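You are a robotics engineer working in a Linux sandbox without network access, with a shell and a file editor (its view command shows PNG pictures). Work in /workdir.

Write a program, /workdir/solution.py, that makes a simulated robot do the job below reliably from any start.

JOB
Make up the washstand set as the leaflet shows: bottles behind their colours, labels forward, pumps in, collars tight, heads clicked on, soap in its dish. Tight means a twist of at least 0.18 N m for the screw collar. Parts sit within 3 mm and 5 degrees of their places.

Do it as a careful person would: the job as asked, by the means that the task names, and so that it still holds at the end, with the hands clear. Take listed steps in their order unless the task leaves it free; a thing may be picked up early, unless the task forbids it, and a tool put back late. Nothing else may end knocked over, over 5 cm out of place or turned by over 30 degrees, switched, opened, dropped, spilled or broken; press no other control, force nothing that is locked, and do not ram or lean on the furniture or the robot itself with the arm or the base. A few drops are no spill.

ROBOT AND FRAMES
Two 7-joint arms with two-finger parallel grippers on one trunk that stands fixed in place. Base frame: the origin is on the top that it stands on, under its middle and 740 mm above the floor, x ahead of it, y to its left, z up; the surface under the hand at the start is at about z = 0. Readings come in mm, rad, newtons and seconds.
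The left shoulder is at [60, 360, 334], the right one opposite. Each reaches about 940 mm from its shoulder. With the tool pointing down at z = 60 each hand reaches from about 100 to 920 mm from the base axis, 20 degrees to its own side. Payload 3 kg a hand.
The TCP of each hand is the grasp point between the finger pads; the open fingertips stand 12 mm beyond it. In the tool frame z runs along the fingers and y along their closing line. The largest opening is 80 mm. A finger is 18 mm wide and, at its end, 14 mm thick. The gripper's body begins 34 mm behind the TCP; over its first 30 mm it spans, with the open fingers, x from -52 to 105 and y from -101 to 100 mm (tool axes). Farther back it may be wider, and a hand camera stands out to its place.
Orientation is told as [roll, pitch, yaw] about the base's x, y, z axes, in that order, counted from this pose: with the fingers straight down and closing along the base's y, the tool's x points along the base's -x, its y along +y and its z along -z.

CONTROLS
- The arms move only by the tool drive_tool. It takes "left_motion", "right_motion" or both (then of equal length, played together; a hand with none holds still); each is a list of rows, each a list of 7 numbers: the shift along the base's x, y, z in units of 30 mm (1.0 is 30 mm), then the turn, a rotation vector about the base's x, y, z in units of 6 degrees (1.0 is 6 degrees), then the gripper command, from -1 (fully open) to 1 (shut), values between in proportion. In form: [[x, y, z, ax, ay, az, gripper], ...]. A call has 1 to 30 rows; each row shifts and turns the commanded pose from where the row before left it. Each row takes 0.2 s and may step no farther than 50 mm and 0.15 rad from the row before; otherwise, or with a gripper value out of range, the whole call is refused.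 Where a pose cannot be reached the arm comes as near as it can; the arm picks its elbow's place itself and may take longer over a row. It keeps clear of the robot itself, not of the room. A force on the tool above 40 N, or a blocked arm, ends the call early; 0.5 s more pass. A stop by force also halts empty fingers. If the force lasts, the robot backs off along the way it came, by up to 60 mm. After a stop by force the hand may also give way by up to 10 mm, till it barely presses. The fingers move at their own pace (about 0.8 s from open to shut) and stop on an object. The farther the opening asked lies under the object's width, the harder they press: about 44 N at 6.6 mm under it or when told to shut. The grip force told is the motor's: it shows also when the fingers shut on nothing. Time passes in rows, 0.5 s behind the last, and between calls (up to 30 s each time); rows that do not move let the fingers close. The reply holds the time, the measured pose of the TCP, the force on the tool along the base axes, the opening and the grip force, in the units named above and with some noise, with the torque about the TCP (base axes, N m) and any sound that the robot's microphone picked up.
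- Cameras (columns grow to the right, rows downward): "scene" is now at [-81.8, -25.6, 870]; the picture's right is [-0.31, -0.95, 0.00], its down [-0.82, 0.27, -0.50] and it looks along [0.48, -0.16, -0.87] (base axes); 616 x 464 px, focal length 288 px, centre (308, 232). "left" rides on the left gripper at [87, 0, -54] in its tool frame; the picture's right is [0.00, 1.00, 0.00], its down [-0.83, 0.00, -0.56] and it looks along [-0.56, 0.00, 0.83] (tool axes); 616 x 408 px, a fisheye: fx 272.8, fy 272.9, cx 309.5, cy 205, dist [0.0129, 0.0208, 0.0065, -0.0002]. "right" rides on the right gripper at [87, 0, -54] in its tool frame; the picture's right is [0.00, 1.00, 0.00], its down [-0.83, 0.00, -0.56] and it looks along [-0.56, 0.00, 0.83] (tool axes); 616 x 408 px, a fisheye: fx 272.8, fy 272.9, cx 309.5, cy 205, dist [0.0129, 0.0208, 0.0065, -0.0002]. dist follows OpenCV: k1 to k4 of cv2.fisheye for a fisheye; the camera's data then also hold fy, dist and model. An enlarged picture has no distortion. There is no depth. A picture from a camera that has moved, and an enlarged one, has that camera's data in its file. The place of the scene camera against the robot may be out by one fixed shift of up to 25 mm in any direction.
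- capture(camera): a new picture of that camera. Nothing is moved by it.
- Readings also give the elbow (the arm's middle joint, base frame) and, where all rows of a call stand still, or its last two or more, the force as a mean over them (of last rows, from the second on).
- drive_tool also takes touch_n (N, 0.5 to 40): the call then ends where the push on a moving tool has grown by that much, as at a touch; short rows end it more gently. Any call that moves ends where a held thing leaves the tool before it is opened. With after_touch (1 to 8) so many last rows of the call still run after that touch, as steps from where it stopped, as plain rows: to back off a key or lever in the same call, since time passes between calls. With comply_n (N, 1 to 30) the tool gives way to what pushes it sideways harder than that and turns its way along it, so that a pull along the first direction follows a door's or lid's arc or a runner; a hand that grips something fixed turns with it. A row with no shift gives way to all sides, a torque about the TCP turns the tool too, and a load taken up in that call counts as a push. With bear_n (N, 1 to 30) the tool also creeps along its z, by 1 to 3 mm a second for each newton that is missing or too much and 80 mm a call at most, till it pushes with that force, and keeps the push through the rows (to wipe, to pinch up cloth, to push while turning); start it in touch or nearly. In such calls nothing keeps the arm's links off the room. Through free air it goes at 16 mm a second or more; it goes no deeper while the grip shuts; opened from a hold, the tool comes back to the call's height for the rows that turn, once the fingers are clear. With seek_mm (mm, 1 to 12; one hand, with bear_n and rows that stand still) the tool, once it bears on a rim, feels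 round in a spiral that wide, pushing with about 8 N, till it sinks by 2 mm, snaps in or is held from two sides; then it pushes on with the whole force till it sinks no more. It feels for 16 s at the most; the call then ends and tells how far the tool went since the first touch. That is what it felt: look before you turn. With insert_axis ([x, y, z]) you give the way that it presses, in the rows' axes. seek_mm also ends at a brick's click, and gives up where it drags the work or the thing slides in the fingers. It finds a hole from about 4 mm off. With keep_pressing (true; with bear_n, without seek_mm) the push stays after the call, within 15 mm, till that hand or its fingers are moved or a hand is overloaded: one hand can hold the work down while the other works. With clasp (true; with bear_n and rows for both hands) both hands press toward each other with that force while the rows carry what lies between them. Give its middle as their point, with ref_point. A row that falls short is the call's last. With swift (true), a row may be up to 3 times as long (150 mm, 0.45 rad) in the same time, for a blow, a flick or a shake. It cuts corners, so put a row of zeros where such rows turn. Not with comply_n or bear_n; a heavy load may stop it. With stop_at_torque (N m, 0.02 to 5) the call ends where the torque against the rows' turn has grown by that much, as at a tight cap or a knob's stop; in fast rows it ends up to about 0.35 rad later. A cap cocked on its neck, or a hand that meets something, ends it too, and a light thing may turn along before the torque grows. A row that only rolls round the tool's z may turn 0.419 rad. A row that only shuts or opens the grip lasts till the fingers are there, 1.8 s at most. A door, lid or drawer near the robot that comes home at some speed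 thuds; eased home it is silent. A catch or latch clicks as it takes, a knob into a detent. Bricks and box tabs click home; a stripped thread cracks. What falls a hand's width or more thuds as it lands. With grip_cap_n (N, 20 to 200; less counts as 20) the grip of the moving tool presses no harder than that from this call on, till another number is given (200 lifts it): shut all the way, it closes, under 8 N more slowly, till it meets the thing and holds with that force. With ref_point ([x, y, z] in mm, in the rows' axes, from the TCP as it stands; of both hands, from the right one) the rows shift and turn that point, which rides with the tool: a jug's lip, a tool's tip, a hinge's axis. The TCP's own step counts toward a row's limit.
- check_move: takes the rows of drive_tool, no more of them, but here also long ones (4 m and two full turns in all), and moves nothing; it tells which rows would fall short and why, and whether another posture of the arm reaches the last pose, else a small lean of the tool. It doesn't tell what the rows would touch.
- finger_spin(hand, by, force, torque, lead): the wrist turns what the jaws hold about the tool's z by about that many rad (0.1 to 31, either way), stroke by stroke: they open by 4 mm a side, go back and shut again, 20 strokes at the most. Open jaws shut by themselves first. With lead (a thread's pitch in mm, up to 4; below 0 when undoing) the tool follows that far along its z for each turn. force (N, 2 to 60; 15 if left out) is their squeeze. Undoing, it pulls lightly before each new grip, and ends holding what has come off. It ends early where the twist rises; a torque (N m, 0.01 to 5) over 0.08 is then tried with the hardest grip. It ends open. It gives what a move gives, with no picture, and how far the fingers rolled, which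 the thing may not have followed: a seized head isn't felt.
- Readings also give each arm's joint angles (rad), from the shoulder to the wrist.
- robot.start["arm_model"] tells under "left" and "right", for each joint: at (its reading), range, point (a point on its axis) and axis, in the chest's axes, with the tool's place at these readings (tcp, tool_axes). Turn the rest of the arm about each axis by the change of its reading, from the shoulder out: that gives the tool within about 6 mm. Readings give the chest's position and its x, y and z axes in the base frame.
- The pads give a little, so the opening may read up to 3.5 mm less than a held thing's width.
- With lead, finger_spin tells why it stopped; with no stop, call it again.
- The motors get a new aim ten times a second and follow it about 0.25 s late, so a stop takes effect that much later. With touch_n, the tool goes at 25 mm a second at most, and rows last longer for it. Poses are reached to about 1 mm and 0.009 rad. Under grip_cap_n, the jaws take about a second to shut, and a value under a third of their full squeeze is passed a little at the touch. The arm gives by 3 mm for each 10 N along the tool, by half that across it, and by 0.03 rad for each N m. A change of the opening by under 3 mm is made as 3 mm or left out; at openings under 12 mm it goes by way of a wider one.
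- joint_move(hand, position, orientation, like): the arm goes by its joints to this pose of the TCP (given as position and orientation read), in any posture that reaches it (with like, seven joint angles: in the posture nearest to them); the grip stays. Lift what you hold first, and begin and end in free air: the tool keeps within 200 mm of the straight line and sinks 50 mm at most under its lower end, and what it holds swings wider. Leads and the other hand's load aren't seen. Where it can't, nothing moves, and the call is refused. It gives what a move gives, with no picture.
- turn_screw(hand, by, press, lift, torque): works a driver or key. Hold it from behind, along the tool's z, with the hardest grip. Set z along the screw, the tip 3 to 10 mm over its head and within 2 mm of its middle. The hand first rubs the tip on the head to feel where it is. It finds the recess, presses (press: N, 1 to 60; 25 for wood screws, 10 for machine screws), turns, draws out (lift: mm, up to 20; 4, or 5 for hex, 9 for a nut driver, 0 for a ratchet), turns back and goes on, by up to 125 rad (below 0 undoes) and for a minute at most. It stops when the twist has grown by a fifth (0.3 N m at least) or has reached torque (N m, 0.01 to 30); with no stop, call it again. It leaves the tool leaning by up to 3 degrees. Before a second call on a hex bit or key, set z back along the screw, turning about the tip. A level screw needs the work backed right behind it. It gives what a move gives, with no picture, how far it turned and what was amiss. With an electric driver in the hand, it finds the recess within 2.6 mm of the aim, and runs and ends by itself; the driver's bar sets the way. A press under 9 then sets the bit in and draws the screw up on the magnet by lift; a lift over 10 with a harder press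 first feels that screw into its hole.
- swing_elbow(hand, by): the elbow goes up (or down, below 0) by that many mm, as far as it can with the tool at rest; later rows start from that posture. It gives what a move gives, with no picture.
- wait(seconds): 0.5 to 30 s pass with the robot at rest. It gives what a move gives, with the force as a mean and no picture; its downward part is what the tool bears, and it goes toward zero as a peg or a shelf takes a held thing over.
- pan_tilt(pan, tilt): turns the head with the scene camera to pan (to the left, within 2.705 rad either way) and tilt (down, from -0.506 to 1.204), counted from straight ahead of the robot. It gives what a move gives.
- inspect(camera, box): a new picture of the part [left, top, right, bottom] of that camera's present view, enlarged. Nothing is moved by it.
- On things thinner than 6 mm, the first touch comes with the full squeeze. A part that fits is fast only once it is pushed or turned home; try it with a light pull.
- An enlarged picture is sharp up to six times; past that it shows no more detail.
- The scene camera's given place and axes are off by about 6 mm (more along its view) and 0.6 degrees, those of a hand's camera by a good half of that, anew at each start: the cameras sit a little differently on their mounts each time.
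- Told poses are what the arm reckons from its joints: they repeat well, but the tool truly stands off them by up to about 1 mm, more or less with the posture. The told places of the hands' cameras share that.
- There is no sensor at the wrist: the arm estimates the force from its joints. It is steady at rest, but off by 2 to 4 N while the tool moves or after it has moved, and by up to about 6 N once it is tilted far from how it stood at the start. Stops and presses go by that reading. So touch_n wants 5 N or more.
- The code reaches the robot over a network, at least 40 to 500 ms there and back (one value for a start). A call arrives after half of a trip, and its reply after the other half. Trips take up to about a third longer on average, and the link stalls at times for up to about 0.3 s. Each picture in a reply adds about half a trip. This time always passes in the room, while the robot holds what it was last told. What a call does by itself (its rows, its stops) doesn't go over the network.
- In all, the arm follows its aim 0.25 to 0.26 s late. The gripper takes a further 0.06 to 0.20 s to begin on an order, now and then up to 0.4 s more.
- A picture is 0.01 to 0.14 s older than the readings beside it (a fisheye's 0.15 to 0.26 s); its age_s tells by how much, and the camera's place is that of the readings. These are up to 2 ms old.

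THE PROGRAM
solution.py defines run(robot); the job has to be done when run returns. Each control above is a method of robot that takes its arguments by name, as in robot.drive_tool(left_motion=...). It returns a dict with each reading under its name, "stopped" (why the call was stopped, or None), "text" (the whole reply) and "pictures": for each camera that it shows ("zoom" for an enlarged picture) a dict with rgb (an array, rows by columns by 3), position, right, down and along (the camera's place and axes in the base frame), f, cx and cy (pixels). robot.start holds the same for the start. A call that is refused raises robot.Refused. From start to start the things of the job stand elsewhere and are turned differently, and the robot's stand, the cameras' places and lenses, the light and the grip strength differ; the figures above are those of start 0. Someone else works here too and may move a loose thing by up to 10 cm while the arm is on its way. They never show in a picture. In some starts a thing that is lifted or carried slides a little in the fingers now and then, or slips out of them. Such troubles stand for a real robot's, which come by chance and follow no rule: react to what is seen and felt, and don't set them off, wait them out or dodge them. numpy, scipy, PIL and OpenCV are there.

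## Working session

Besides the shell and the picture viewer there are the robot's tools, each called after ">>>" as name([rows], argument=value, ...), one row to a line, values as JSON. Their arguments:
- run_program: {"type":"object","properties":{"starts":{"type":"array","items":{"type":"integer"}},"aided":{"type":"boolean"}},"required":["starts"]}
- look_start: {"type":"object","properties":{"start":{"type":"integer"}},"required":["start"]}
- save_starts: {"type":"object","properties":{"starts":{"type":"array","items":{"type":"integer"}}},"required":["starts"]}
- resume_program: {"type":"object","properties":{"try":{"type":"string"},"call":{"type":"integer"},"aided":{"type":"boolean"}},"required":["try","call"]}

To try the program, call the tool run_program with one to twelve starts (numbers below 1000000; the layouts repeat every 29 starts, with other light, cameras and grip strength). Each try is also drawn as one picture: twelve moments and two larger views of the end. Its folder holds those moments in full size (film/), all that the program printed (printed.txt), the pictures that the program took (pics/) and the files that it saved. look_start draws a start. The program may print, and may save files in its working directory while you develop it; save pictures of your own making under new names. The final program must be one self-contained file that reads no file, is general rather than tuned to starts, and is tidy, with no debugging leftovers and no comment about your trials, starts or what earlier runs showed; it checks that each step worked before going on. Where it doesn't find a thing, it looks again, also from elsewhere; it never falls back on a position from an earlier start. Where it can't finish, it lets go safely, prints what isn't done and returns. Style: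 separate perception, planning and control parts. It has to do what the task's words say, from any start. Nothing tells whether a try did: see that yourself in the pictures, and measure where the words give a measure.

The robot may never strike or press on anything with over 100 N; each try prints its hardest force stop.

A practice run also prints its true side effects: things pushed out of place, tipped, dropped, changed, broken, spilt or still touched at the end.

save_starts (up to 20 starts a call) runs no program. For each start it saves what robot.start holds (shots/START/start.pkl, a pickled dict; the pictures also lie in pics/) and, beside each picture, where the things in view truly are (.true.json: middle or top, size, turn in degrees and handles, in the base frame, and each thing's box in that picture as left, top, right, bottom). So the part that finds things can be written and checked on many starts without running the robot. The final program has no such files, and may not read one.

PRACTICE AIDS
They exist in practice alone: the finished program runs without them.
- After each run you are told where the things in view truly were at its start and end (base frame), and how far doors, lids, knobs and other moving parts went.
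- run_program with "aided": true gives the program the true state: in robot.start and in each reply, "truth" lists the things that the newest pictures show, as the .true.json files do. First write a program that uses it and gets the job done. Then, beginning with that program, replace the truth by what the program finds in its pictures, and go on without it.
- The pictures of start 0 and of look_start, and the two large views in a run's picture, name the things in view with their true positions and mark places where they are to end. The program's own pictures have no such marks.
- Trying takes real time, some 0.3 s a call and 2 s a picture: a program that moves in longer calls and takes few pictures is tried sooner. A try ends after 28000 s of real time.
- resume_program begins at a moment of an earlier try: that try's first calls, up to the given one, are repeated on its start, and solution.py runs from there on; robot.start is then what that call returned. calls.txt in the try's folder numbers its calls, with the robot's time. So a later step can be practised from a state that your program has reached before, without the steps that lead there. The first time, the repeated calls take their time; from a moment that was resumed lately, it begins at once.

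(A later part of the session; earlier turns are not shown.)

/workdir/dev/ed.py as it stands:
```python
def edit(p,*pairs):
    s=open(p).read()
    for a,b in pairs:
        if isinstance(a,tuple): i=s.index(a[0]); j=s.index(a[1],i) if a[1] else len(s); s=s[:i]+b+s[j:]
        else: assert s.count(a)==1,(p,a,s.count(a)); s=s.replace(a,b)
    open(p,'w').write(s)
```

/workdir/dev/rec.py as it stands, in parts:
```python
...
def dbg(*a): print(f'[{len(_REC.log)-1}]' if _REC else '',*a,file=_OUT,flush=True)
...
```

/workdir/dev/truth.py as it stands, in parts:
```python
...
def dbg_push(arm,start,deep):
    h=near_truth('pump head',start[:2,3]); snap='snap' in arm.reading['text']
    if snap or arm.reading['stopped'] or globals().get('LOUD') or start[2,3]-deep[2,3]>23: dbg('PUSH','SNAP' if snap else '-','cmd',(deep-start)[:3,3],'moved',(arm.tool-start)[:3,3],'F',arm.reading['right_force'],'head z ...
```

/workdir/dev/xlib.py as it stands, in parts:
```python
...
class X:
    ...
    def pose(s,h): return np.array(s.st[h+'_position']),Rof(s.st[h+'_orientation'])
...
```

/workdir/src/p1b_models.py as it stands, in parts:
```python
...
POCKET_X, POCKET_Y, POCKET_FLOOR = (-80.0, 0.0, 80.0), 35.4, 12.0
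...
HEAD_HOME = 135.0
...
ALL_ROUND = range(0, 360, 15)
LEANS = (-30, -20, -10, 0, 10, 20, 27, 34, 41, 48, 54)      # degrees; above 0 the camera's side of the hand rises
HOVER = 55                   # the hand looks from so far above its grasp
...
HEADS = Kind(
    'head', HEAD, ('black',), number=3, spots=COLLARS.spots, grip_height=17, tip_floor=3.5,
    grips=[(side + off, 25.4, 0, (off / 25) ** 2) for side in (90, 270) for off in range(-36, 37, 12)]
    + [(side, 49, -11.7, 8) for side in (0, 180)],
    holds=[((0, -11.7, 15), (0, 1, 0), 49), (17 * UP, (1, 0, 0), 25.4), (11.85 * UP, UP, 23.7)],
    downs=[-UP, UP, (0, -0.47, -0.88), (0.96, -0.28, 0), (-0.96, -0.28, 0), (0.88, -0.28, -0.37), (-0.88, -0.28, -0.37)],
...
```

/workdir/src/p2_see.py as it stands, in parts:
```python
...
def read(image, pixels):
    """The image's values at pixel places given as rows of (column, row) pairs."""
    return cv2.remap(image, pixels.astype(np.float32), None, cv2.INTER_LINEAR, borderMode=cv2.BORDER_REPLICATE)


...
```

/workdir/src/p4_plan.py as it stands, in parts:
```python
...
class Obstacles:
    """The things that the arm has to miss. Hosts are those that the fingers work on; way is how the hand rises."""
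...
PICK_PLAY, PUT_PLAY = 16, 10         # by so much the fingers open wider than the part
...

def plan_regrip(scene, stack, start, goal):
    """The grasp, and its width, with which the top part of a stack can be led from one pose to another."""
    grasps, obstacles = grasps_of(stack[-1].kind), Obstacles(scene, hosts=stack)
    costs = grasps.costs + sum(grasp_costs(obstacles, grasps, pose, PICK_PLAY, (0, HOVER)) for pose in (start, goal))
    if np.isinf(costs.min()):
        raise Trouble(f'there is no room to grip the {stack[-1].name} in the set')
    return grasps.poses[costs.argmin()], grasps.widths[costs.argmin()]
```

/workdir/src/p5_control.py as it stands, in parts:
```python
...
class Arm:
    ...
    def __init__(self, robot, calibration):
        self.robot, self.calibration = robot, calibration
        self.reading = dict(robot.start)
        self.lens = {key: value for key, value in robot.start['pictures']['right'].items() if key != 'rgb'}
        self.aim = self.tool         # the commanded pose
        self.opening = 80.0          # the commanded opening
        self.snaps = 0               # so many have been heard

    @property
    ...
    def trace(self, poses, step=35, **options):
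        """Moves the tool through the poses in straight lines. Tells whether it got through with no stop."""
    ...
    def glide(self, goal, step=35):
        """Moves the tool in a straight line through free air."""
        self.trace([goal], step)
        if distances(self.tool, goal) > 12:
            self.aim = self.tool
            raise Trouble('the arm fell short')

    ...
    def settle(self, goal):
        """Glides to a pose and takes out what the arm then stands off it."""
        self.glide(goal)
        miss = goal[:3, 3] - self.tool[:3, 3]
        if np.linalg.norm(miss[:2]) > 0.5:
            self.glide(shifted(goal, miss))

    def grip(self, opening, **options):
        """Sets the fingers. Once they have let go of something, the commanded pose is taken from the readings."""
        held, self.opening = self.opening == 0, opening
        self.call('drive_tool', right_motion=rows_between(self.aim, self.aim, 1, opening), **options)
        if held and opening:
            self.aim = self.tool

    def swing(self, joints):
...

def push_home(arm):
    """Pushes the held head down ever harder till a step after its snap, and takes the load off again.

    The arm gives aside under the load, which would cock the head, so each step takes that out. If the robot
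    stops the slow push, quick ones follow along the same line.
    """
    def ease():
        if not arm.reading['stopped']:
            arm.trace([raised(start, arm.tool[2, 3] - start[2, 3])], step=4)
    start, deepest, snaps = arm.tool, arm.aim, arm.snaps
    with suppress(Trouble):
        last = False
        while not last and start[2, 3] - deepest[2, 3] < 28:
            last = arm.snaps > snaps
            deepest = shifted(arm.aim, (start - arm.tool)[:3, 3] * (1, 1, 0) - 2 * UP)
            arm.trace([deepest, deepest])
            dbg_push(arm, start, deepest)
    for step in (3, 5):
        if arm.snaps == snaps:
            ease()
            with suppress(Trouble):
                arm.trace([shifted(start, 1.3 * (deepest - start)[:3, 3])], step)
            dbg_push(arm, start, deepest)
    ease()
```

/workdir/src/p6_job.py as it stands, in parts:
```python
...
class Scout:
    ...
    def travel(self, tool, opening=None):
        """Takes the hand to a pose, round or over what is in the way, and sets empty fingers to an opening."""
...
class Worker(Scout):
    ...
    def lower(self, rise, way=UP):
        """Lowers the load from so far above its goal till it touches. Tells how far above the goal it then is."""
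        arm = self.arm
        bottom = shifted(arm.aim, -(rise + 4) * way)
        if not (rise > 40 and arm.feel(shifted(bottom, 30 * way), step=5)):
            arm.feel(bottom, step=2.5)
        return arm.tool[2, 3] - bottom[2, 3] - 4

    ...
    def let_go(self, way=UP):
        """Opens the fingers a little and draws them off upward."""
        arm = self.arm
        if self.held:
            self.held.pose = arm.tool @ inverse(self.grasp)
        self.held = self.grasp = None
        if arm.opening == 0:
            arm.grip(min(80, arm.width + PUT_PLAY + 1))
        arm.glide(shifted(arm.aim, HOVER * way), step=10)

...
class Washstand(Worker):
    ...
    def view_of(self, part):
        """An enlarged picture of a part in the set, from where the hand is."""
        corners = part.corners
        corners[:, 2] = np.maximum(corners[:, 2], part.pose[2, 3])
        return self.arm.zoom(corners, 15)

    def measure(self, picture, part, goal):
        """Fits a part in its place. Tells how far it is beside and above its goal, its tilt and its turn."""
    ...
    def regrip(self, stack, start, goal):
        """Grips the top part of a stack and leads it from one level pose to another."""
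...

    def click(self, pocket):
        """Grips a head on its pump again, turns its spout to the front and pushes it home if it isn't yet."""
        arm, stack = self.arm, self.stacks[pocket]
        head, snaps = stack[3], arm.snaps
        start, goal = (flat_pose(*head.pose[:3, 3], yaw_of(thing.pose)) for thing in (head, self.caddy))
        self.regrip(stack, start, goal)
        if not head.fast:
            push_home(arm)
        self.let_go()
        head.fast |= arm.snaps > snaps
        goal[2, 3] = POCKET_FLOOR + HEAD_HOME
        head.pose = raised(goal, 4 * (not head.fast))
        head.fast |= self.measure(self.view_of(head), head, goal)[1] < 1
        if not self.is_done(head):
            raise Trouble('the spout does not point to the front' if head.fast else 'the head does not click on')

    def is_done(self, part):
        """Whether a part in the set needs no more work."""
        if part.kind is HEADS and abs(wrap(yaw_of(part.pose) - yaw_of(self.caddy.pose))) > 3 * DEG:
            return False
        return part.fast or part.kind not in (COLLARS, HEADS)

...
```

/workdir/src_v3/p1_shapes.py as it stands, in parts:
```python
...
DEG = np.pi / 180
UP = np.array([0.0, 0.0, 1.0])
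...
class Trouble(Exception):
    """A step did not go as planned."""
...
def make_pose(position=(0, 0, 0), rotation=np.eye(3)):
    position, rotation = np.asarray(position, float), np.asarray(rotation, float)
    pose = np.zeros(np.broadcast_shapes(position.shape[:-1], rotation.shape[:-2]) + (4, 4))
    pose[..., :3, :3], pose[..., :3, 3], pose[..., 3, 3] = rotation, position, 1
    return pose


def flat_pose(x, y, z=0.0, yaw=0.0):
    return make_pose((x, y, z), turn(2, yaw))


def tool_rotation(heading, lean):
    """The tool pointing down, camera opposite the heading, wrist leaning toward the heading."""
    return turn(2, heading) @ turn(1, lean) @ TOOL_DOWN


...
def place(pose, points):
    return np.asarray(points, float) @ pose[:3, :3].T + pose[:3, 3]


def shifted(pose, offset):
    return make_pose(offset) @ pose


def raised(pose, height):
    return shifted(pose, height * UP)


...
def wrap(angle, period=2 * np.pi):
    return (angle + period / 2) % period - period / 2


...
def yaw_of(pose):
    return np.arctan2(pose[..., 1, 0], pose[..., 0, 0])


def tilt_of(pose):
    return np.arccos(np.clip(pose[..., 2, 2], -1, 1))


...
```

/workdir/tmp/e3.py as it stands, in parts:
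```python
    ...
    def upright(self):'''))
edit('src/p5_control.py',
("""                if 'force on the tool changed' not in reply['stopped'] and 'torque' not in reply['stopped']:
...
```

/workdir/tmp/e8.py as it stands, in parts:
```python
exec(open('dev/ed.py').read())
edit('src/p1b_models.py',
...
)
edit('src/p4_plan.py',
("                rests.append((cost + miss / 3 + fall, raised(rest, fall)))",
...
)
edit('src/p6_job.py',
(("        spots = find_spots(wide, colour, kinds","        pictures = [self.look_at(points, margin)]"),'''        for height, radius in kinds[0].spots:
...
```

```bash
cd /workdir; cat src/p1b_models.py
```

```text
def rounded_square(half, radius, z):
    quarter = np.linspace(0, np.pi / 2, 7)
    arc = np.stack([half - radius * (1 - np.cos(quarter)), half - radius * (1 - np.sin(quarter)), np.full(7, z)], 1)
    return np.vstack([arc @ turn(2, k * np.pi / 2).T for k in range(4)])


def finger_boxes(opening, margin=0.0):
    half, grow = opening / 2, np.array([[-margin], [margin]])
    return [np.sort(extent * (1, side, 1), 0) + grow for side in (-1, 1) for extent in (
        box(9.5, (half, half + 15), (-6, 12)),
        box(10, (half + 4, half + 21), (-18, -6)),
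        box(10.5, (half + 10, half + 27), (-34, -18)))]


# The hand without its fingers, in the tool frame: body, block, camera on its stalk, cable and knob.
HAND_BOXES = [box(21, 102, (-60, -34)), box(24, 104, (-112, -60)), box((-52, 0), 19, (-82, -43)),
              box((0, 80), 6, (-98, -64)), box((76, 100), 14, (-82, -46)), box((76, 109), 14, (-72, -57)),
              box(8, (0, 104), (-126, -112)), box(26, (-91, 0), (-158, -112))]
WRIST_DRUMS = [box(33, 1, (-108, -85)), box(45, 1, (-300, -108))]      # round about the tool's axis


def hand_screens(opening):
    """What of the hand hides things from its own camera."""
    return finger_boxes(opening, 1.3) + [box((-30, 22), 105, (-110, -33))]


# The caddy's front is its -y side; so are a bottle's label and a head's spout.
BOTTLE_COLOURS = ('yellow', 'green', 'purple')
POCKET_X, POCKET_Y, POCKET_FLOOR = (-80.0, 0.0, 80.0), 35.4, 12.0
MARK_Y, BLOCK_TOP, LEDGE_TOP = -2.0, 36.0, 18.2
DISH = np.array([0.0, -45.0, 12.0])
STAND_HOLES, STAND_TOP = (-60.0, 0.0, 60.0), 124.0
NECK_TOP = 113.0             # this and the next heights count from the bottle's foot
COLLAR_LOOSE, COLLAR_TIGHT = 107.5, 100.0
HEAD_HOME = 135.0
THREAD_PITCH = 2.9

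CADDY = Shape(
    pieces=[], boxes=[box(122, (-6.3, 73), (0, BLOCK_TOP)), box(122, (-73, -6.3), (0, LEDGE_TOP))],
    creases=np.vstack([rectangle(0, 33.35, 122, 39.65, BLOCK_TOP)[1:], rectangle(0, -49, 122, 24, LEDGE_TOP)[[0, 1, 3]],
                       rectangle(*DISH[:2], 34.65, 23.7, LEDGE_TOP),
                       *[rectangle(x, POCKET_Y, 28.2, 28.2, BLOCK_TOP) for x in POCKET_X]]))
BOTTLE = Shape(
    pieces=[np.vstack([rounded_square(*level) for level in (
        (22, 1, 0), (24.8, 2.5, 1.5), (26, 3.6, 5), (26, 3.6, 83.5), (24.9, 3.6, 88), (21, 3.6, 93))]),
        lathe((11.9, 93), (11.9, NECK_TOP))],
    boxes=[box(26, 26, (0, 91)), box(12, 12, (91, NECK_TOP))], creases=loop(ring(8.9, NECK_TOP)))
BOTTLE_BODY = Shape(BOTTLE.pieces[:1], BOTTLE.boxes[:1])
INSERT = Shape(
    pieces=[lathe((12.15, 0), (12.15, 2.6)), lathe((7, 2.6), (7, 14.5), (6, 15.5)), lathe((4, 15.5), (4, 32.6), (3.1, 33.9)),
            lathe((7.8, 0), (7.8, -34.5), (2.65, -48)), lathe((2.65, -48), (2.65, -105))],
    boxes=[box(12, 12, (0, 2.6)), box(7, 7, (-45, 15.5)), box(4, 4, (-105, 34))])
COLLAR = Shape(pieces=[lathe((15.85, 0), (15.95, 18.4))], boxes=[box(15, 15, (0, 18.4))],
               creases=np.vstack([loop(ring(7.8, 18.4)), loop(ring(13.3, 0))]))
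HEAD = Shape(
    pieces=[lathe((7.9, 0), (7.9, 11.8)), lathe((12.35, 11.8), (12.85, 12.3), (12.85, 22), (12.35, 22.7), (6, 23.7)),
            tube((0, 0, 17.8), (0, -31, 17.8), 3.3), tube((0, -30, 18.3), (0, -34.8, 13.6), 3)],
    boxes=[box(7.8, 7.8, (0, 12)), box(12, 12, (12, 24)), box(3.3, (-36, 0), (12, 21))])
SOAP = Shape(pieces=[rounded_box(31.05, 20.1, 0, 23.8, 5.2)], boxes=[box(31, 20, (0, 24))])
STAND = Shape([], [box(100, 40, (0, 10)), box(100, 18, (0, STAND_TOP))])
LEAFLET = Shape(
    pieces=[], boxes=[box(208, 95 * (1 - level / 8), (33 * level - 33, 33 * level - 1)) for level in range(1, 8)],
    creases=loop([(-210, -96.5, 0), (210, -96.5, 0), (210, 0, 265), (-210, 0, 265)]),
    skin=np.vstack([sheet((-210, -97, 0), (420, 0, 0), (0, 96, 265), (16, 7)),
                    sheet((-210, 97, 0), (420, 0, 0), (0, -96, 265), (40, 20))]))
WALL = Shape([], [box(380, (70, 72), (0, 700))])      # a bound for the wall behind the leaflet, in its frame
MAST = Shape([], [box(42, 42, (0, 80)), box((-110, 74), 29, (75, 104))]
             + [box((-24 - z / 8, 26 - z / 9), 16 + z / 60, (z, z + 100)) for z in range(100, 900, 100)])
ARM_FOOT = Shape([], [box((-155, 0), 97, (0, 40)), box((-140, 0), 75, (0, 140)), box(72, 72, (0, 400))])
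ARM_FOOT.skin = np.vstack([box_skin(extent, 18) for extent in ARM_FOOT.boxes[:2]]
                          + [ring(73 if z < 150 else 64, z, 28) for z in range(0, 400, 15)])
PARKED_HAND = Shape([], [box(125, 125, (-20, 300))])


ALL_ROUND = range(0, 360, 15)
LEANS = (-30, -20, -10, 0, 10, 20, 27, 34, 41, 48, 54)      # degrees; above 0 the camera's side of the hand rises
HOVER = 55                   # the hand looks from so far above its grasp


@dataclass(eq=False)
class Kind:
    """How parts of one sort look, lie and may be gripped."""
    name: str
    shape: Shape
    colours: tuple
    number: int              # of each colour
    spots: list              # it is searched for as a spot at such a height and of such a radius
    grip_height: float       # of the pads' middle on the upright part
    tip_floor: float         # the fingertips stay above this height on it
    grips: list              # on it: the hand's heading (degrees), width, y of the pads' middle, cost
    holds: list              # on a fallen part: the pads' middle, their closing line, width
    downs: list              # the directions of it that can point down when it rests, the usual one first
    symmetry: int            # the part fits its place after a turn by this many degrees; 0: after any
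    look_alike: int          # its outline is the same after a turn by this many degrees; 0: after any
    squeeze: float           # N
    rights: int = 0          # let go with a tilt of up to so many degrees, it falls onto its foot
    bore: float = 0.0        # the radius of the opening in its foot
    leans: tuple = LEANS     # of the hand on the upright part
    lift: float = HOVER      # it is taken up straight by so many mm


BOTTLES = Kind(
    'bottle', BOTTLE, BOTTLE_COLOURS, number=1, spots=[(60, 28)], grip_height=82, tip_floor=72,
    grips=[(heading, 52, 0, 0) for heading in (0, 90, 180, 270)],
    holds=[(height * UP, line, 52) for height in (80, 50, 20) for line in np.eye(3)[:2]],
    downs=[-UP, (1, 0, 0)], symmetry=360, look_alike=90, squeeze=26, rights=5)
INSERTS = Kind(
    'pump', INSERT, ('pale',), number=3, spots=[(17, 16), (108, 14)], grip_height=13.5, tip_floor=4.2,
    grips=[(heading, 14, 0, 0) for heading in ALL_ROUND],
    holds=[(17.5 * UP, (0, 1, 0), 14), (-19 * UP, (0, 1, 0), 15.6)],
    downs=[(1, 0, -0.09), -UP], symmetry=0, look_alike=0, squeeze=24, leans=LEANS[:-1], lift=120)
COLLARS = Kind(
    'collar', COLLAR, ('black',), number=3, spots=[(17, 16)], grip_height=15, tip_floor=3.5,
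    grips=[(heading, 32, 0, 0) for heading in ALL_ROUND],
    holds=[(12 * UP, line, 32) for line in ring(1, 0, 12)[:6]] + [(9.2 * UP, UP, 18.4)],
    downs=[-UP, UP, (1, 0, 0)], symmetry=0, look_alike=0, squeeze=22, rights=35, bore=13.3)
HEADS = Kind(
    'head', HEAD, ('black',), number=3, spots=COLLARS.spots, grip_height=17, tip_floor=3.5,
    grips=[(side + off, 25.4, 0, (off / 25) ** 2) for side in (90, 270) for off in range(-36, 37, 12)]
    + [(side, 49, -11.7, 8) for side in (0, 180)],
    holds=[((0, -11.7, 15), (0, 1, 0), 49), (17 * UP, (1, 0, 0), 25.4), (11.85 * UP, UP, 23.7)],
    downs=[-UP, UP, (0, -0.47, -0.88), (0.96, -0.28, 0), (-0.96, -0.28, 0), (0.88, -0.28, -0.37), (-0.88, -0.28, -0.37)],
    symmetry=360, look_alike=360, squeeze=48, rights=15, bore=4.2)
SOAPS = Kind(
    'soap', SOAP, ('pink',), number=1, spots=[(17, 24)], grip_height=20, tip_floor=11,
    grips=[(side, 62, y, abs(y) / 4) for side in (90, 270) for y in (-8, -4, 0, 4, 8)]
    + [(side, 40, 0, 0) for side in (0, 180)],
    holds=[(14 * UP, (1, 0, 0), 62), (11.9 * UP, UP, 23.8)],
    downs=[-UP, (0, 1, 0)], symmetry=180, look_alike=180, squeeze=20, rights=25, leans=(-25, -15, -6, -3) + LEANS)


@dataclass(eq=False)
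class Thing:
    name: str
    shape: Shape
    pose: np.ndarray
    colour: str = None
    kind: Kind = None
    seated: bool = False     # it is in its place in the set
    fast: bool = False       # it is screwed tight or clicked on
    front_known: bool = True

    @property
    def corners(self):
        return place(self.pose, box_corners(self.shape.bounds))

    @property
    def middle(self):
        return place(self.pose, self.shape.middle)

    @property
    def floor(self):
        return place(self.pose, np.vstack(self.shape.pieces))[:, 2].min()

    @property
    def upright(self):
        return tilt_of(self.pose) < 20 * DEG

    @property
    def screen(self):
        return self.pose, self.shape.boxes
```

```bash
cd /workdir; cat dev/g.sh; grep -n "push\b\|push " runs/032_start64/dbg.txt | head -50; cat dev/truth.py | head -120
```

```text
#!/bin/bash
# g.sh run_start pattern before after
echo "=== $1 $2"; grep -v "scene:\|caddy again\|PUSH -\|front [a-z]* bottle" runs/$1/dbg.txt | grep -m1 -B$3 -A$4 "$2" | sed 's/; the commanded pose.*//; s/  */ /g' | cut -c1-170
def true_of(part,pose,truth):
    key={'pump':'insert','head':'pump head'}.get(part.name,part.name.replace(' bottle',' pump bottle'))
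    ts=[t for t in truth or [] if key in t['name']]; m=place(pose,part.shape.middle)
    return min(ts,key=lambda t:np.linalg.norm(np.array(t['centre'])-m)) if ts else None
def vs_truth(part,pose):
    t=true_of(part,pose,_REC.truth)
    if not t: return ''
    m=place(pose,{'pump':(0,0,-35.5),'head':(0,-11.5,12),'collar':(0,0,9.2)}.get(part.name,part.shape.middle))
    y='' if part.kind and not part.kind.look_alike else f" yaw {wrap(np.degrees(yaw_of(pose))-t['yaw'],180 if part.name in('soap','stand') else 360):.1f}"
    return f"|err {(m-t['centre']).round(1)}{y} tilt {tilt_of(pose)/DEG:.1f}/{t['tilt']}"
def dbg_scene(w):
    seen={}
    for n,k,r in _REC.log:
        if isinstance(r,dict):
            for t in r.get('truth') or []: seen[t['name'],tuple(t['centre'])]=t
    if not seen: return
    old,_REC.truth=_REC.truth,list(seen.values())
    dbg('scene:','; '.join(t.name+vs_truth(t,t.pose)[4:].split(' tilt')[0] for t in w.scene.things if t.name not in('mast','arm foot','wall','left hand')),w.colours); _REC.truth=old
def near_truth(key,xy):
    ts=[t for t in _REC.truth or [] if key in t['name']]
    return min(ts,key=lambda t:np.linalg.norm(np.array(t['centre'][:2])-xy)) if ts else {'yaw':np.nan,'centre':[np.nan]*3,'foot_top_z':[np.nan]*2,'tilt':0}
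def dbg_stroke(arm,tight,total,turned,through,want):
    if total>6.2*np.pi or not through:
        t=near_truth('collar',tight[:2,3]); dbg('stroke',round(total/DEG),round(turned/DEG),'' if through else 'STOP','Tz',arm.reading['right_torque'][2],'dz',round(arm.tool[2,3]-want[2,3],1),'true yaw',t['yaw'],t['foot_top_z'][0])
def dbg_push(arm,start,deep):
    h=near_truth('pump head',start[:2,3]); snap='snap' in arm.reading['text']
    if snap or arm.reading['stopped'] or globals().get('LOUD') or start[2,3]-deep[2,3]>23: dbg('PUSH','SNAP' if snap else '-','cmd',(deep-start)[:3,3],'moved',(arm.tool-start)[:3,3],'F',arm.reading['right_force'],'head z',h['centre'][2],'tilt',h['tilt'],'lean',round(np.degrees(np.arccos(-start[2,2]))))
```

```bash
cd /workdir; grep -n "PUSH\|== head\|width\|TROUBLE" runs/032_start64/dbg.txt | tail -50 | cut -c1-200; cat tmp/c1.py; grep -h "PUSH SNAP" runs/03*/dbg.txt | awk '{print}' | sed 's/  */ /g' | cut -c1-140 | head -80
```

```text
115:[390] width 30.8 32 22.2
133:[483] width 31.6 32 21.9
148:[560] == head cost 4.4 lean 0 t 1075.5  
150:[567] width 24.6 25.4 24.7
153:[577] TROUBLE the head has left the fingers
162:[610] == head cost 5.4 lean 10 t 1161.0  
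164:[618] width 24.8 25.4 25.4
168:[640] PUSH - cmd [ -2.1  -3.8 -24. ] moved [-0.3 -0.1 -7.6] F [-0.1, -1.3, 38.3] head z 162.0 tilt 2 lean 13
169:[641] PUSH - cmd [ -1.8  -3.7 -26. ] moved [ -0.9  -0.4 -11.5] F [-0.8, -0.7, 33.1] head z 161.0 tilt 3 lean 13
170:[642] PUSH - cmd [ -0.9  -3.3 -28. ] moved [ -0.7  -0.4 -13.2] F [-3.0, -1.1, 34.8] head z 160.0 tilt 3 lean 13
172:[644] PUSH SNAP cmd [ -0.9  -3.3 -28. ] moved [ -0.8  -1.7 -28.8] F [-1.8, 3.2, 18.8] head z 158.0 tilt 2 lean 13
174:[648] TROUBLE the head is not seen in its place
181:[678] == head cost 3.0 lean 0 t 1270.5  
183:[685] width 24.8 25.4 24.4
189:[690] TROUBLE the pump is not where it was
198:[725] == head cost 4.1 lean 0 t 1338.2  
200:[732] width 24.8 25.4 24.9
206:[739] TROUBLE the pump is not where it was
215:[773] == head cost 4.1 lean 0 t 1407.1  
217:[780] width 24.6 25.4 25.3
223:[787] TROUBLE the pump is not where it was
232:[823] == head cost 6.8 lean 10 t 1486.6  
234:[831] width 24.8 25.4 25.0
240:[837] TROUBLE the pump is not where it was
249:[873] == head cost 5.8 lean 0 t 1561.7  
251:[881] width 24.6 25.4 25.0
257:[888] TROUBLE the pump is not where it was
266:[922] == head cost 7.0 lean 10 t 1641.6  
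268:[930] width 0.0 25.4 14.9
269:[930] TROUBLE the grip missed the head
282:[982] == head cost 95.3 lean 87 t 1739.6 DETOUR 
285:[993] width 46.2 49.0 25.1
290:[1011] == head cost 33.8 lean 64 t 1798.2 DETOUR 
292:[1016] TROUBLE the hand did not get down to the head
304:[1067] == head cost 39.3 lean 44 t 1905.9 DETOUR 
306:[1074] TROUBLE the hand did not get down to the head
312:[1098] == head cost 63.6 lean 63 t 1943.4 DETOUR 
314:[1105] TROUBLE the hand did not get down to the head
321:[1131] == head cost 69.3 lean 44 t 1987.6 DETOUR 
323:[1138] TROUBLE the hand did not get down to the head
329:[1164] == head cost 90.7 lean 93 t 2028.0 DETOUR 
331:[1172] width 24.0 23.7 24.8
336:[1187] == head cost 34.2 lean 62 t 2071.8 DETOUR 
338:[1197] width 46.4 49.0 24.5
343:[1212] == head cost 7.1 lean 0 t 2121.0  
345:[1218] width 24.8 25.4 24.8
351:[1224] TROUBLE the pump is not where it was
360:[1257] == head cost 7.8 lean 0 t 2187.8  
362:[1264] width 24.6 25.4 24.8
368:[1270] TROUBLE the pump is not where it was
exec(open('dev/base.py').read())
L=load(sys.argv[1]); a,b=map(int,sys.argv[2:4])
for i in range(a,b):
    n,k,r=L[i]
    if not isinstance(r,dict) or 'right_position' not in r: continue
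    ts=r.get('truth') or []
    P=np.array(r['right_position'][:2])
    def near(key):
        c=[t for t in ts if key in t['name'] and np.linalg.norm(np.array(t['centre'][:2])-P)<45]
        return (c[0]['centre'],c[0]['yaw'],c[0]['tilt']) if c else None
    odd=[l for l in r['text'].split('\n') if l.startswith(('heard','stopped'))]
    print(i,r['t'],r['right_position'],np.round(np.degrees(r['right_orientation'])).tolist(),'w',r['right_grip_width'],r['right_grip_force'],'F',r['right_force'],'T',r['right_torque'],*[near(k) for k in sys.argv[4:]],[o[:50] for o in odd], k.get('grip_cap_n',''))
[498] PUSH SNAP cmd [ -1.1 -1.2 -12. ] moved [ 0.1 -0.1 -5.5] F [1.8, -1.6, 18.5] head z 159.0 tilt 0 lean 27
[527] PUSH SNAP cmd [ -0.4 -0.4 -14. ] moved [ 0. 0.2 -8.3] F [-1.6, -3.4, 16.9] head z 159.0 tilt 0 lean 20
[554] PUSH SNAP cmd [ -1.7 -1.1 -14. ] moved [ 0.2 -0.1 -6.8] F [1.0, 0.9, 16.5] head z 160.0 tilt 1 lean 10
[393] PUSH SNAP cmd [ -2.4 -1.7 -18. ] moved [ 0.4 0.3 -5.6] F [0.5, -0.4, 32.7] head z 160.0 tilt 1 lean 1
[467] PUSH SNAP cmd [ -3.5 -1.8 -24. ] moved [ 0.3 0.3 -7.6] F [0.9, -1.3, 38.1] head z 159.0 tilt 1 lean 0
[461] PUSH SNAP cmd [ -2.1 -1. -20. ] moved [-0.1 0.2 -7.3] F [-2.5, -1.4, 31.1] head z 160.0 tilt 1 lean 1
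[490] PUSH SNAP cmd [ -1.5 -0.2 -14. ] moved [-0.2 0. -6.7] F [2.2, -0.8, 16.6] head z 160.0 tilt 1 lean 1
[517] PUSH SNAP cmd [ -1.1 0.2 -14. ] moved [ 0.2 0.1 -7. ] F [-1.2, -0.4, 12.3] head z 160.0 tilt 0 lean 1
[489] PUSH SNAP cmd [ -5.2 0.1 -20. ] moved [ 0.1 0.1 -8. ] F [0.6, 3.4, 34.1] head z 159.0 tilt 0 lean 21
[519] PUSH SNAP cmd [ -3.2 -1. -20. ] moved [ 0.8 0.1 -7.5] F [1.2, 0.9, 29.6] head z 159.0 tilt 4 lean 10
[547] PUSH SNAP cmd [ -0.2 -0.5 -14. ] moved [ 0.1 0.1 -7.8] F [-2.6, 0.9, 15.9] head z 159.0 tilt 0 lean 19
[548] PUSH SNAP cmd [ -0.1 -1.3 -12. ] moved [ 0.3 -0.2 -8. ] F [-0.3, 1.7, 16.4] head z 160.0 tilt 4 lean 34
[579] PUSH SNAP cmd [ -2.1 -0.7 -14. ] moved [ 0. 0.3 -7.9] F [1.4, 1.2, 14.9] head z 159.0 tilt 2 lean 8
[606] PUSH SNAP cmd [ -1.3 0.2 -14. ] moved [ 0.6 0.1 -7.5] F [-0.3, 0.3, 19.5] head z 160.0 tilt 0 lean 20
[409] PUSH SNAP cmd [ -3.4 -2.1 -22. ] moved [ 0.2 -0.1 -8.4] F [0.2, 5.5, 30.3] head z 159.0 tilt 2 lean 1
[438] PUSH SNAP cmd [ -1.6 -1.3 -16. ] moved [ 0.2 -0.2 -6.9] F [1.6, 0.4, 18.4] head z 160.0 tilt 0 lean 1
[465] PUSH SNAP cmd [ -0.8 -1. -14. ] moved [ 0.1 -0.2 -7.2] F [0.7, 1.7, 13.4] head z 160.0 tilt 1 lean 1
[421] PUSH SNAP cmd [ -4.2 0.3 -22. ] moved [ 0.1 0.1 -7.5] F [1.5, -5.7, 33.1] head z 159.0 tilt 0 lean 1
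[448] PUSH SNAP cmd [ -1.8 -1.3 -14. ] moved [ 0.2 0.2 -8. ] F [-1.7, -2.1, 11.8] head z 159.0 tilt 0 lean 10
[475] PUSH SNAP cmd [ -1.6 -1.5 -12. ] moved [-0.1 0.1 -4.9] F [-1.4, -2.2, 14.4] head z 159.0 tilt 0 lean 10
[428] PUSH SNAP cmd [ -1.5 0.8 -12. ] moved [-0.1 0.1 -5.3] F [-1.9, -1.6, 13.6] head z 159.0 tilt 0 lean 1
[455] PUSH SNAP cmd [ -2.1 -0.5 -14. ] moved [ 0. 0. -5.3] F [-0.1, 0.4, 16.9] head z 159.0 tilt 0 lean 1
[481] PUSH SNAP cmd [ -1.8 -1. -12. ] moved [-0.1 0.2 -5.6] F [-0.2, 0.5, 14.4] head z 159.0 tilt 0 lean 1
[408] PUSH SNAP cmd [ -0.7 -1.8 -14. ] moved [ 0.1 0.2 -7.4] F [-1.3, 0.1, 18.7] head z 160.0 tilt 0 lean 10
[443] PUSH SNAP cmd [ -3.4 -1.5 -22. ] moved [ 0.2 0.3 -8. ] F [1.2, 0.8, 33.6] head z 159.0 tilt 2 lean 5
[468] PUSH SNAP cmd [ -0.3 -0.7 -12. ] moved [ 0.3 0.1 -6.6] F [-2.3, -1.0, 13.0] head z 160.0 tilt 1 lean 1
[424] PUSH SNAP cmd [ -2.1 -0.7 -20. ] moved [ 1.4 0.6 -9.5] F [2.5, 0.0, -0.3] head z 159.0 tilt 3 lean 0
[448] PUSH SNAP cmd [ -0.4 0.1 -10. ] moved [ 0.6 -0.3 -5. ] F [0.1, -0.7, 14.6] head z 159.0 tilt 0 lean 10
[476] PUSH SNAP cmd [ -1.3 0.2 -14. ] moved [ 0.2 0. -6.6] F [2.0, 0.0, 16.9] head z 160.0 tilt 1 lean 8
[429] PUSH SNAP cmd [ -2.9 -2.7 -20. ] moved [ 0.3 0. -8.2] F [-0.1, 0.3, 32.9] head z 159.0 tilt 0 lean 11
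[458] PUSH SNAP cmd [ -0.1 -0.2 -14. ] moved [ 0. 0.1 -8. ] F [-4.5, -0.4, 14.9] head z 159.0 tilt 0 lean 1
[483] PUSH SNAP cmd [ -1.2 -0.8 -10. ] moved [ 0.4 0.2 -4.5] F [-2.4, -1.4, 13.2] head z 159.0 tilt 1 lean 11
[572] PUSH SNAP cmd [ -2.3 0.1 -12. ] moved [ 0.3 -0.3 -6.1] F [4.3, -2.1, 15.0] head z 160.0 tilt 2 lean 19
[632] PUSH SNAP cmd [ -0.8 0. -14. ] moved [ 0.2 -0.1 -7.2] F [-0.6, -2.4, 16.2] head z 160.0 tilt 0 lean 1
[659] PUSH SNAP cmd [ -0.8 -0.2 -12. ] moved [ 0.4 0. -6.1] F [0.3, -2.4, 13.5] head z 160.0 tilt 0 lean 1
[738] PUSH SNAP cmd [ -0.4 -2.2 -14. ] moved [ 0. 0. -7.8] F [-0.3, 1.6, 16.2] head z 159.0 tilt 0 lean 27
[766] PUSH SNAP cmd [ -0.7 -0.8 -14. ] moved [-0.2 0. -7.9] F [0.3, -1.3, 16.7] head z 159.0 tilt 0 lean 20
[793] PUSH SNAP cmd [ -1.2 -0.6 -14. ] moved [ 0.4 0.5 -7.6] F [-0.4, -0.9, 13.6] head z 159.0 tilt 0 lean 10
[570] PUSH SNAP cmd [ -3.2 -3. -24. ] moved [ 0.1 -0.2 -10.3] F [1.3, 1.9, 35.0] head z 159.0 tilt 2 lean 8
[594] PUSH SNAP cmd [ -1.1 -0.2 -10. ] moved [ 0. 0.2 -4.4] F [0.7, -0.2, 13.9] head z 160.0 tilt 1 lean 1
[622] PUSH SNAP cmd [ -1.9 -1.7 -16. ] moved [-0.1 -0.1 -7.7] F [1.4, 1.6, 17.7] head z 159.0 tilt 1 lean 1
[618] PUSH SNAP cmd [ -3.2 -1.9 -20. ] moved [ 0.4 0.1 -7.5] F [1.0, 0.6, 28.9] head z 160.0 tilt 1 lean 1
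[645] PUSH SNAP cmd [ -0. -0.5 -14. ] moved [ 0.2 0. -7.5] F [-0.8, -2.0, 16.7] head z 159.0 tilt 1 lean 10
[672] PUSH SNAP cmd [ -0.7 -0.1 -14. ] moved [ 0.2 0. -6.7] F [0.1, -1.6, 13.6] head z 160.0 tilt 1 lean 1
[644] PUSH SNAP cmd [ -0.9 -3.3 -28. ] moved [ -0.8 -1.7 -28.8] F [-1.8, 3.2, 18.8] head z 158.0 tilt 2 lean 13
[497] PUSH SNAP cmd [ -1.5 -0.1 -12. ] moved [ 0.3 0.5 -7. ] F [1.1, -2.8, 14.9] head z 159.0 tilt 2 lean 9
[527] PUSH SNAP cmd [ -0.9 -0.9 -14. ] moved [ 0.3 0.2 -7.1] F [0.8, -0.1, 17.2] head z 160.0 tilt 1 lean 0
[622] PUSH SNAP cmd [ -1.5 -0.7 -16. ] moved [ 0.1 0.1 -7.2] F [1.9, -1.0, 16.1] head z 159.0 tilt 2 lean 1
[674] PUSH SNAP cmd [ -2.1 -0.2 -14. ] moved [ 0.1 -0.3 -6.9] F [0.7, -0.7, 17.3] head z 160.0 tilt 2 lean 8
[702] PUSH SNAP cmd [ -1.5 -0.7 -18. ] moved [ 0.2 0. -5.5] F [-1.8, -2.2, 27.0] head z 160.0 tilt 1 lean 1
[794] PUSH SNAP cmd [ -0.8 0.4 -12. ] moved [ 0. 0. -4.3] F [-1.1, -3.1, 15.8] head z 160.0 tilt 2 lean 1
[702] PUSH SNAP cmd [ -1.8 0.3 -10. ] moved [ 0.6 0.1 -5.2] F [-1.7, 0.0, 16.2] head z 160.0 tilt 1 lean 33
[730] PUSH SNAP cmd [ -0.7 -0.4 -12. ] moved [ 0.3 0. -7. ] F [-2.1, 2.7, 12.0] head z 160.0 tilt 1 lean 19
[762] PUSH SNAP cmd [ -0.9 -0.7 -14. ] moved [ 0.1 -0.1 -7.1] F [0.4, 2.5, 15.0] head z 159.0 tilt 2 lean 2
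[759] PUSH SNAP cmd [ -3.6 -0.3 -22. ] moved [ 0.1 -0.1 -10. ] F [-1.2, -1.2, 33.7] head z 160.0 tilt 4 lean 20
[795] PUSH SNAP cmd [ -4.3 -1.7 -20. ] moved [ 0.3 0.3 -8.3] F [3.1, 0.2, 27.1] head z 159.0 tilt 1 lean 9
[823] PUSH SNAP cmd [ -1.2 -0.9 -14. ] moved [ 0. -0.1 -7.2] F [1.3, 0.2, 17.0] head z 159.0 tilt 0 lean 20
[1492] PUSH SNAP cmd [ -2. -3.1 -18. ] moved [ 0.2 0.5 -7. ] F [1.3, 1.2, 33.3] head z 159.0 tilt 1 lean 25
```

```bash
cd /workdir; python3 tmp/c1.py runs/032_start64 626 648 "pump head" | cut -c1-220; grep -h "width 2[45]\.. 25.4" runs/0[23]*/dbg.txt | awk '{print int($5)}' | sort -n | uniq -c | tr '\n' ';'
```

```text
626 1194.8 [316.4, -19.6, 194.7] [0.0, -13.0, 34.0] w 24.8 24.7 F [-1.0, -0.1, 0.1] T [-0.13, -0.02, 0.08] ([311.0, -28.0, 187.0], -32.0, 2) [] 
627 1195.8 [317.6, -18.8, 194.7] [0.0, -13.0, 34.0] w 24.8 25.5 F [0.0, 0.1, 0.6] T [-0.17, 0.09, 0.08] ([312.0, -28.0, 187.0], -32.0, 2) [] 
628 1198.6 [317.6, -18.4, 173.8] [0.0, -13.0, 34.0] w 24.8 24.8 F [0.7, -0.4, -1.3] T [-0.06, 0.15, -0.03] ([312.0, -28.0, 166.0], -32.0, 2) ['stopped in row 11 (right hand): the force on the t'] 
629 1199.8 [317.5, -18.9, 173.3] [0.0, -13.0, 34.0] w 24.8 24.7 F [0.2, -0.5, 2.2] T [-0.08, 0.16, 0.0] ([312.0, -28.0, 165.0], -32.0, 2) [] 
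630 1201.1 [317.8, -18.3, 173.1] [0.0, -13.0, 34.0] w 24.8 25.2 F [-0.4, -1.9, 6.6] T [-0.13, 0.14, 0.02] ([313.0, -27.0, 165.0], -32.0, 3) [] 
631 1202.3 [317.5, -17.8, 173.2] [0.0, -13.0, 34.0] w 24.8 24.3 F [-0.4, -4.3, 9.6] T [-0.05, 0.01, 0.02] ([312.0, -27.0, 165.0], -32.0, 3) [] 
632 1203.6 [317.9, -17.9, 173.1] [1.0, -13.0, 34.0] w 24.8 24.8 F [-2.4, -2.7, 15.0] T [-0.16, 0.03, 0.03] ([313.0, -27.0, 165.0], -32.0, 3) [] 
633 1204.8 [317.5, -18.4, 172.9] [1.0, -13.0, 34.0] w 24.8 24.9 F [-2.0, -3.2, 19.9] T [-0.2, -0.04, -0.03] ([312.0, -27.0, 165.0], -32.0, 3) [] 
634 1206.0 [317.6, -18.2, 172.7] [1.0, -13.0, 34.0] w 24.8 25.3 F [-2.7, -2.9, 25.5] T [-0.33, -0.1, -0.09] ([312.0, -27.0, 165.0], -32.0, 3) [] 
635 1207.3 [317.7, -18.1, 172.1] [1.0, -13.0, 34.0] w 24.8 25.1 F [-4.4, -2.5, 28.0] T [-0.27, -0.05, -0.06] ([313.0, -27.0, 164.0], -32.0, 3) [] 
636 1208.5 [318.2, -17.4, 170.9] [1.0, -13.0, 34.0] w 24.6 24.9 F [-1.0, -2.0, 30.3] T [-0.3, -0.06, -0.09] ([313.0, -27.0, 164.0], -32.0, 1) [] 
637 1209.8 [318.2, -17.5, 170.4] [1.0, -14.0, 34.0] w 24.6 24.9 F [-0.4, 0.3, 32.2] T [-0.15, -0.03, -0.08] ([313.0, -27.0, 164.0], -31.0, 1) [] 
638 1211.0 [318.1, -17.9, 169.2] [1.0, -14.0, 34.0] w 24.6 24.9 F [0.6, 1.6, 34.4] T [-0.11, 0.02, -0.07] ([313.0, -27.0, 164.0], -31.0, 2) [] 
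639 1212.3 [317.7, -18.2, 168.0] [1.0, -14.0, 34.0] w 24.6 25.1 F [2.7, -0.6, 37.0] T [0.04, 0.07, -0.06] ([312.0, -27.0, 163.0], -31.0, 1) [] 
640 1213.5 [317.3, -18.5, 166.2] [1.0, -14.0, 34.0] w 24.8 24.7 F [-0.1, -1.3, 38.3] T [0.16, 0.02, -0.04] ([312.0, -27.0, 162.0], -31.0, 2) [] 
641 1214.8 [316.7, -18.8, 162.3] [1.0, -14.0, 34.0] w 25.1 24.8 F [-0.8, -0.7, 33.1] T [0.2, 0.0, -0.06] ([312.0, -28.0, 161.0], -30.0, 3) [] 
642 1216.0 [316.9, -18.8, 160.6] [1.0, -14.0, 34.0] w 25.1 25.1 F [-3.0, -1.1, 34.8] T [0.07, 0.05, -0.07] ([312.0, -28.0, 160.0], -30.0, 3) [] 
643 1217.6 [317.0, -18.8, 160.8] [0.0, -13.0, 34.0] w 25.1 25.1 F [-0.2, 0.0, 0.9] T [0.0, 0.01, -0.03] ([313.0, -28.0, 160.0], -30.0, 2) [] 
644 1220.1 [316.8, -20.1, 145.0] [1.0, -13.0, 34.0] w 14.3 24.8 F [-1.8, 3.2, 18.8] T [-0.07, 0.19, 0.09] ([313.0, -28.0, 158.0], -32.0, 2) ['heard: snap'] 
645 1221.5 [317.1, -18.9, 145.3] [0.0, -12.0, 34.0] w 14.3 25.5 F [-0.4, -0.9, 3.1] T [-0.13, 0.14, -0.04] ([314.0, -27.0, 159.0], -32.0, 2) [] 
646 1222.6 [317.1, -18.9, 145.2] [0.0, -12.0, 34.0] w 25.4 0.2 F [-0.2, -0.1, 1.7] T [-0.06, 0.17, -0.04] ([313.0, -28.0, 158.0], -32.0, 2) [] 
647 1224.6 [316.9, -19.3, 200.4] [0.0, -12.0, 34.0] w 25.7 0.6 F [-0.6, -1.9, 0.9] T [0.1, -0.08, 0.01] ([312.0, -28.0, 205.0], -31.0, 3) [] 
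      2 23;     10 24;      6 25;      1 26;      3 27;     20 28;     18 29;     11 30;     14 31;      5 32;      6 33;      2 34;      2 35;      9 36;      6 37;     15 38;     13 39;      4 40;      3 41;      9 42;     10 43;      2 44;
```

```bash
cd /workdir; cat dev/ed.py; cat > tmp/e1.py <<'EOF'
exec(open('dev/ed.py').read())
edit('src/p5_control.py',
("""        self.opening = 80.0          # the commanded opening
""","""        self.opening = 80.0          # the commanded opening
        self.gripped = 0.0           # the width at which the fingers last came to rest
"""),
("""        if held and opening:
            self.aim = self.tool
""","""        self.gripped = self.width
        if held and opening:
            self.aim = self.tool
"""),
(("def push_home(arm):",None),'''def push_home(arm, quick_steps=()):
    """Pushes a head down ever harder till a step after its snap, and takes the load off again.

    The arm gives aside under the load, which would cock the head, so each step takes that out. The push ends early
    if the tool sinks so far that the fingers must be sliding. If the robot stops it, quick pushes along the same
    line follow, one for each of the step lengths.
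    """
    def sunk(pose):
        return start[2, 3] - pose[2, 3]

    def ease():
        if not arm.reading['stopped']:
            arm.trace([raised(start, -sunk(arm.tool))], step=4)
    start, deepest, snaps = arm.tool, arm.aim, arm.snaps
    with suppress(Trouble):
        last = False
        while not last and sunk(deepest) < 28 and sunk(arm.tool) < 9:
            last = arm.snaps > snaps
            deepest = shifted(arm.aim, (start - arm.tool)[:3, 3] * (1, 1, 0) - 2 * UP)
            arm.trace([deepest, deepest])
            dbg_push(arm, start, deepest)
    for step in quick_steps:
        if arm.snaps == snaps and sunk(arm.tool) < 9:
            ease()
            with suppress(Trouble):
                arm.trace([shifted(start, 1.3 * (deepest - start)[:3, 3])], step)
            dbg_push(arm, start, deepest)
    ease()
'''))
edit('src/p4_plan.py',
("def plan_regrip(scene, stack, start, goal):",'''def plan_press(scene, stack, opening):
    """The tool's pose when the fingertips, or their lower edges if the hand leans, rest on the top of a head."""
    top, tools, costs = place(stack[-1].pose, HEAD_TOP * UP), [], []
    for heading, lean in itertools.product(ALL_ROUND, LEANS):
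        rotation = tool_rotation(heading * DEG, lean * DEG)
        tools.append(make_pose(top - rotation @ (-np.clip(lean, -8, 8), 0, 12), rotation))
        costs.append((lean / 10) ** 2)
    costs += Obstacles(scene, hosts=stack).costs(np.array(tools), opening, (0, HOVER))
    if np.isinf(costs.min()):
        raise Trouble('there is no room to press the head')
    return tools[costs.argmin()]


def plan_regrip(scene, stack, start, goal):'''))
edit('src/p1b_models.py',
("HEAD_HOME = 135.0\n","HEAD_HOME = 135.0\nHEAD_TOP = 23.7              # from the head's own foot\n"),
("(12.35, 22.7), (6, 23.7)),","(12.35, 22.7), (6, HEAD_TOP)),"))
edit('src/p6_job.py',
("arm.grip(min(80, arm.width + PUT_PLAY + 1))","arm.grip(min(80, max(arm.width, arm.gripped) + PUT_PLAY + 1))"),
(("    def click(self, pocket):","    def is_done("),'''    def press(self, stack):
        """Presses a head home from above with the fingertips, which push harder than any grip."""
        arm, opening = self.arm, 12
        over = raised(plan_press(self.scene, stack, opening), HOVER)
        self.travel(over, opening)
        arm.settle(over)
        height = self.lower(HOVER)
        dbg('press from', round(height, 1), 'lean', round(180 - tilt_of(over) / DEG))
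        if abs(height) < 3.5:
            push_home(arm, quick_steps=(3, 5))
        arm.glide(over, step=10)
        arm.grip(44)

    def click(self, pocket):
        """Turns the spout of a head on its pump to the front and presses the head home, as far as that is needed."""
        arm, stack = self.arm, self.stacks[pocket]
        head, snaps = stack[3], arm.snaps
        start, goal = (flat_pose(*head.pose[:3, 3], yaw_of(thing.pose)) for thing in (head, self.caddy))
        if not self.points_forward(head) or tilt_of(head.pose) > 6 * DEG:
            self.regrip(stack, start, goal)
            self.let_go()
            head.pose = goal
            self.measure(self.view_of(head), head, goal)
        if not head.fast:
            self.press(stack)
        head.fast |= arm.snaps > snaps
        home = flat_pose(*goal[:2, 3], POCKET_FLOOR + HEAD_HOME, yaw_of(goal))
        head.pose = raised(home, 4 * (not head.fast))
        head.fast |= self.measure(self.view_of(head), head, home)[1] < 1
        if not self.is_done(head):
            raise Trouble('the spout does not point to the front' if head.fast else 'the head does not click on')

    def points_forward(self, head):
        return abs(wrap(yaw_of(head.pose) - yaw_of(self.caddy.pose))) < 3 * DEG

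'''),
("""        if part.kind is HEADS and abs(wrap(yaw_of(part.pose) - yaw_of(self.caddy.pose))) > 3 * DEG:
""","""        if part.kind is HEADS and not self.points_forward(part):
"""))
EOF
python3 tmp/e1.py; grep -n "def click" -A24 src/p6_job.py | tail -8; cat dev/z6.py | head -30; cat dev/z5.py
```

```text
def edit(p,*pairs):
    s=open(p).read()
    for a,b in pairs:
        if isinstance(a,tuple): i=s.index(a[0]); j=s.index(a[1],i) if a[1] else len(s); s=s[:i]+b+s[j:]
        else: assert s.count(a)==1,(p,a,s.count(a)); s=s.replace(a,b)
    open(p,'w').write(s)
669-            raise Trouble('the spout does not point to the front' if head.fast else 'the head does not click on')
670-
671-    def points_forward(self, head):
672-        return abs(wrap(yaw_of(head.pose) - yaw_of(self.caddy.pose))) < 3 * DEG
673-
674-    def is_done(self, part):
675-        """Whether a part in the set needs no more work."""
676-        if part.kind is HEADS and not self.points_forward(part):
# recovery test: a bottle is tipped in its pocket after a step, and the job has to go on by itself
_job=run
def run(robot):
    rng=np.random.default_rng(int(abs(robot.start['left_position'][0])*10))
    todo={'collar','head'} if rng.random()<0.5 else {'collar','pump'}
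    install,tighten=Washstand.install,Washstand.tighten
    def tip(w,pocket):
        st=w.stacks[pocket]; top=st[-1]
        if top.kind.name in todo:
            todo.discard(top.kind.name); start=flat_pose(*top.pose[:3,3],yaw_of(top.pose))
            d=w.caddy.pose[:3,:3]@turn(2,rng.choice([90,270,240,60])*DEG)[:,0]
            try: w.regrip(st,start,shifted(start,d*start[2,3]*0.24+4*UP))
            except Trouble as e: dbg('tip',e)
            w.let_go(); w.arm.capture(); dbg('TIPPED',top.name,near_truth('bottle',start[:2,3])['tilt'])
            raise Trouble('test')
    def inst(w,kind,pocket):
        install(w,kind,pocket)
        if kind in(INSERTS,HEADS): tip(w,pocket)
    def tight(w,pocket): tighten(w,pocket); tip(w,pocket)
    Washstand.install,Washstand.tighten=inst,tight
    try: _job(robot)
    finally: Washstand.install,Washstand.tighten=install,tighten
# recovery test: now and then the carried part is let fall on the way, and the job has to go on by itself
_job=run
def run(robot):
    rng=np.random.default_rng(int(abs(robot.start['left_position'][0])*10))
    todo=set(rng.choice(['collar','head','pump','soap','bottle'],2,replace=False,p=[.3,.3,.2,.1,.1]))
    aim=Worker.aim_load
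    def aim_load(w,seat):
        part,arm=w.held,w.arm
        if part.kind.name in todo:
            todo.discard(part.kind.name); sc=w.scene
            places=open_places(sc,part); spot=places[rng.integers(min(3,len(places)))]; h=rng.uniform(110,170)+100*(part.kind is INSERTS)
            goals=np.array([flat_pose(*spot[:2],h,y*DEG)@w.grasp for y in ALL_ROUND]); c=Obstacles(sc,part).costs(goals,40); w.travel(goals[c.argmin()])
            a=rng.uniform(0,6.28); arm.opening=min(80,arm.width+14); arm.trace([shifted(arm.aim,25*turn(2,a)[:,0])],step=rng.uniform(5,15))
            arm.call('wait',seconds=2); arm.grip(0); dbg('DROP',part.name,spot,round(h))
        return aim(w,seat)
    Worker.aim_load=aim_load
    try: _job(robot)
    finally: Worker.aim_load=aim
```

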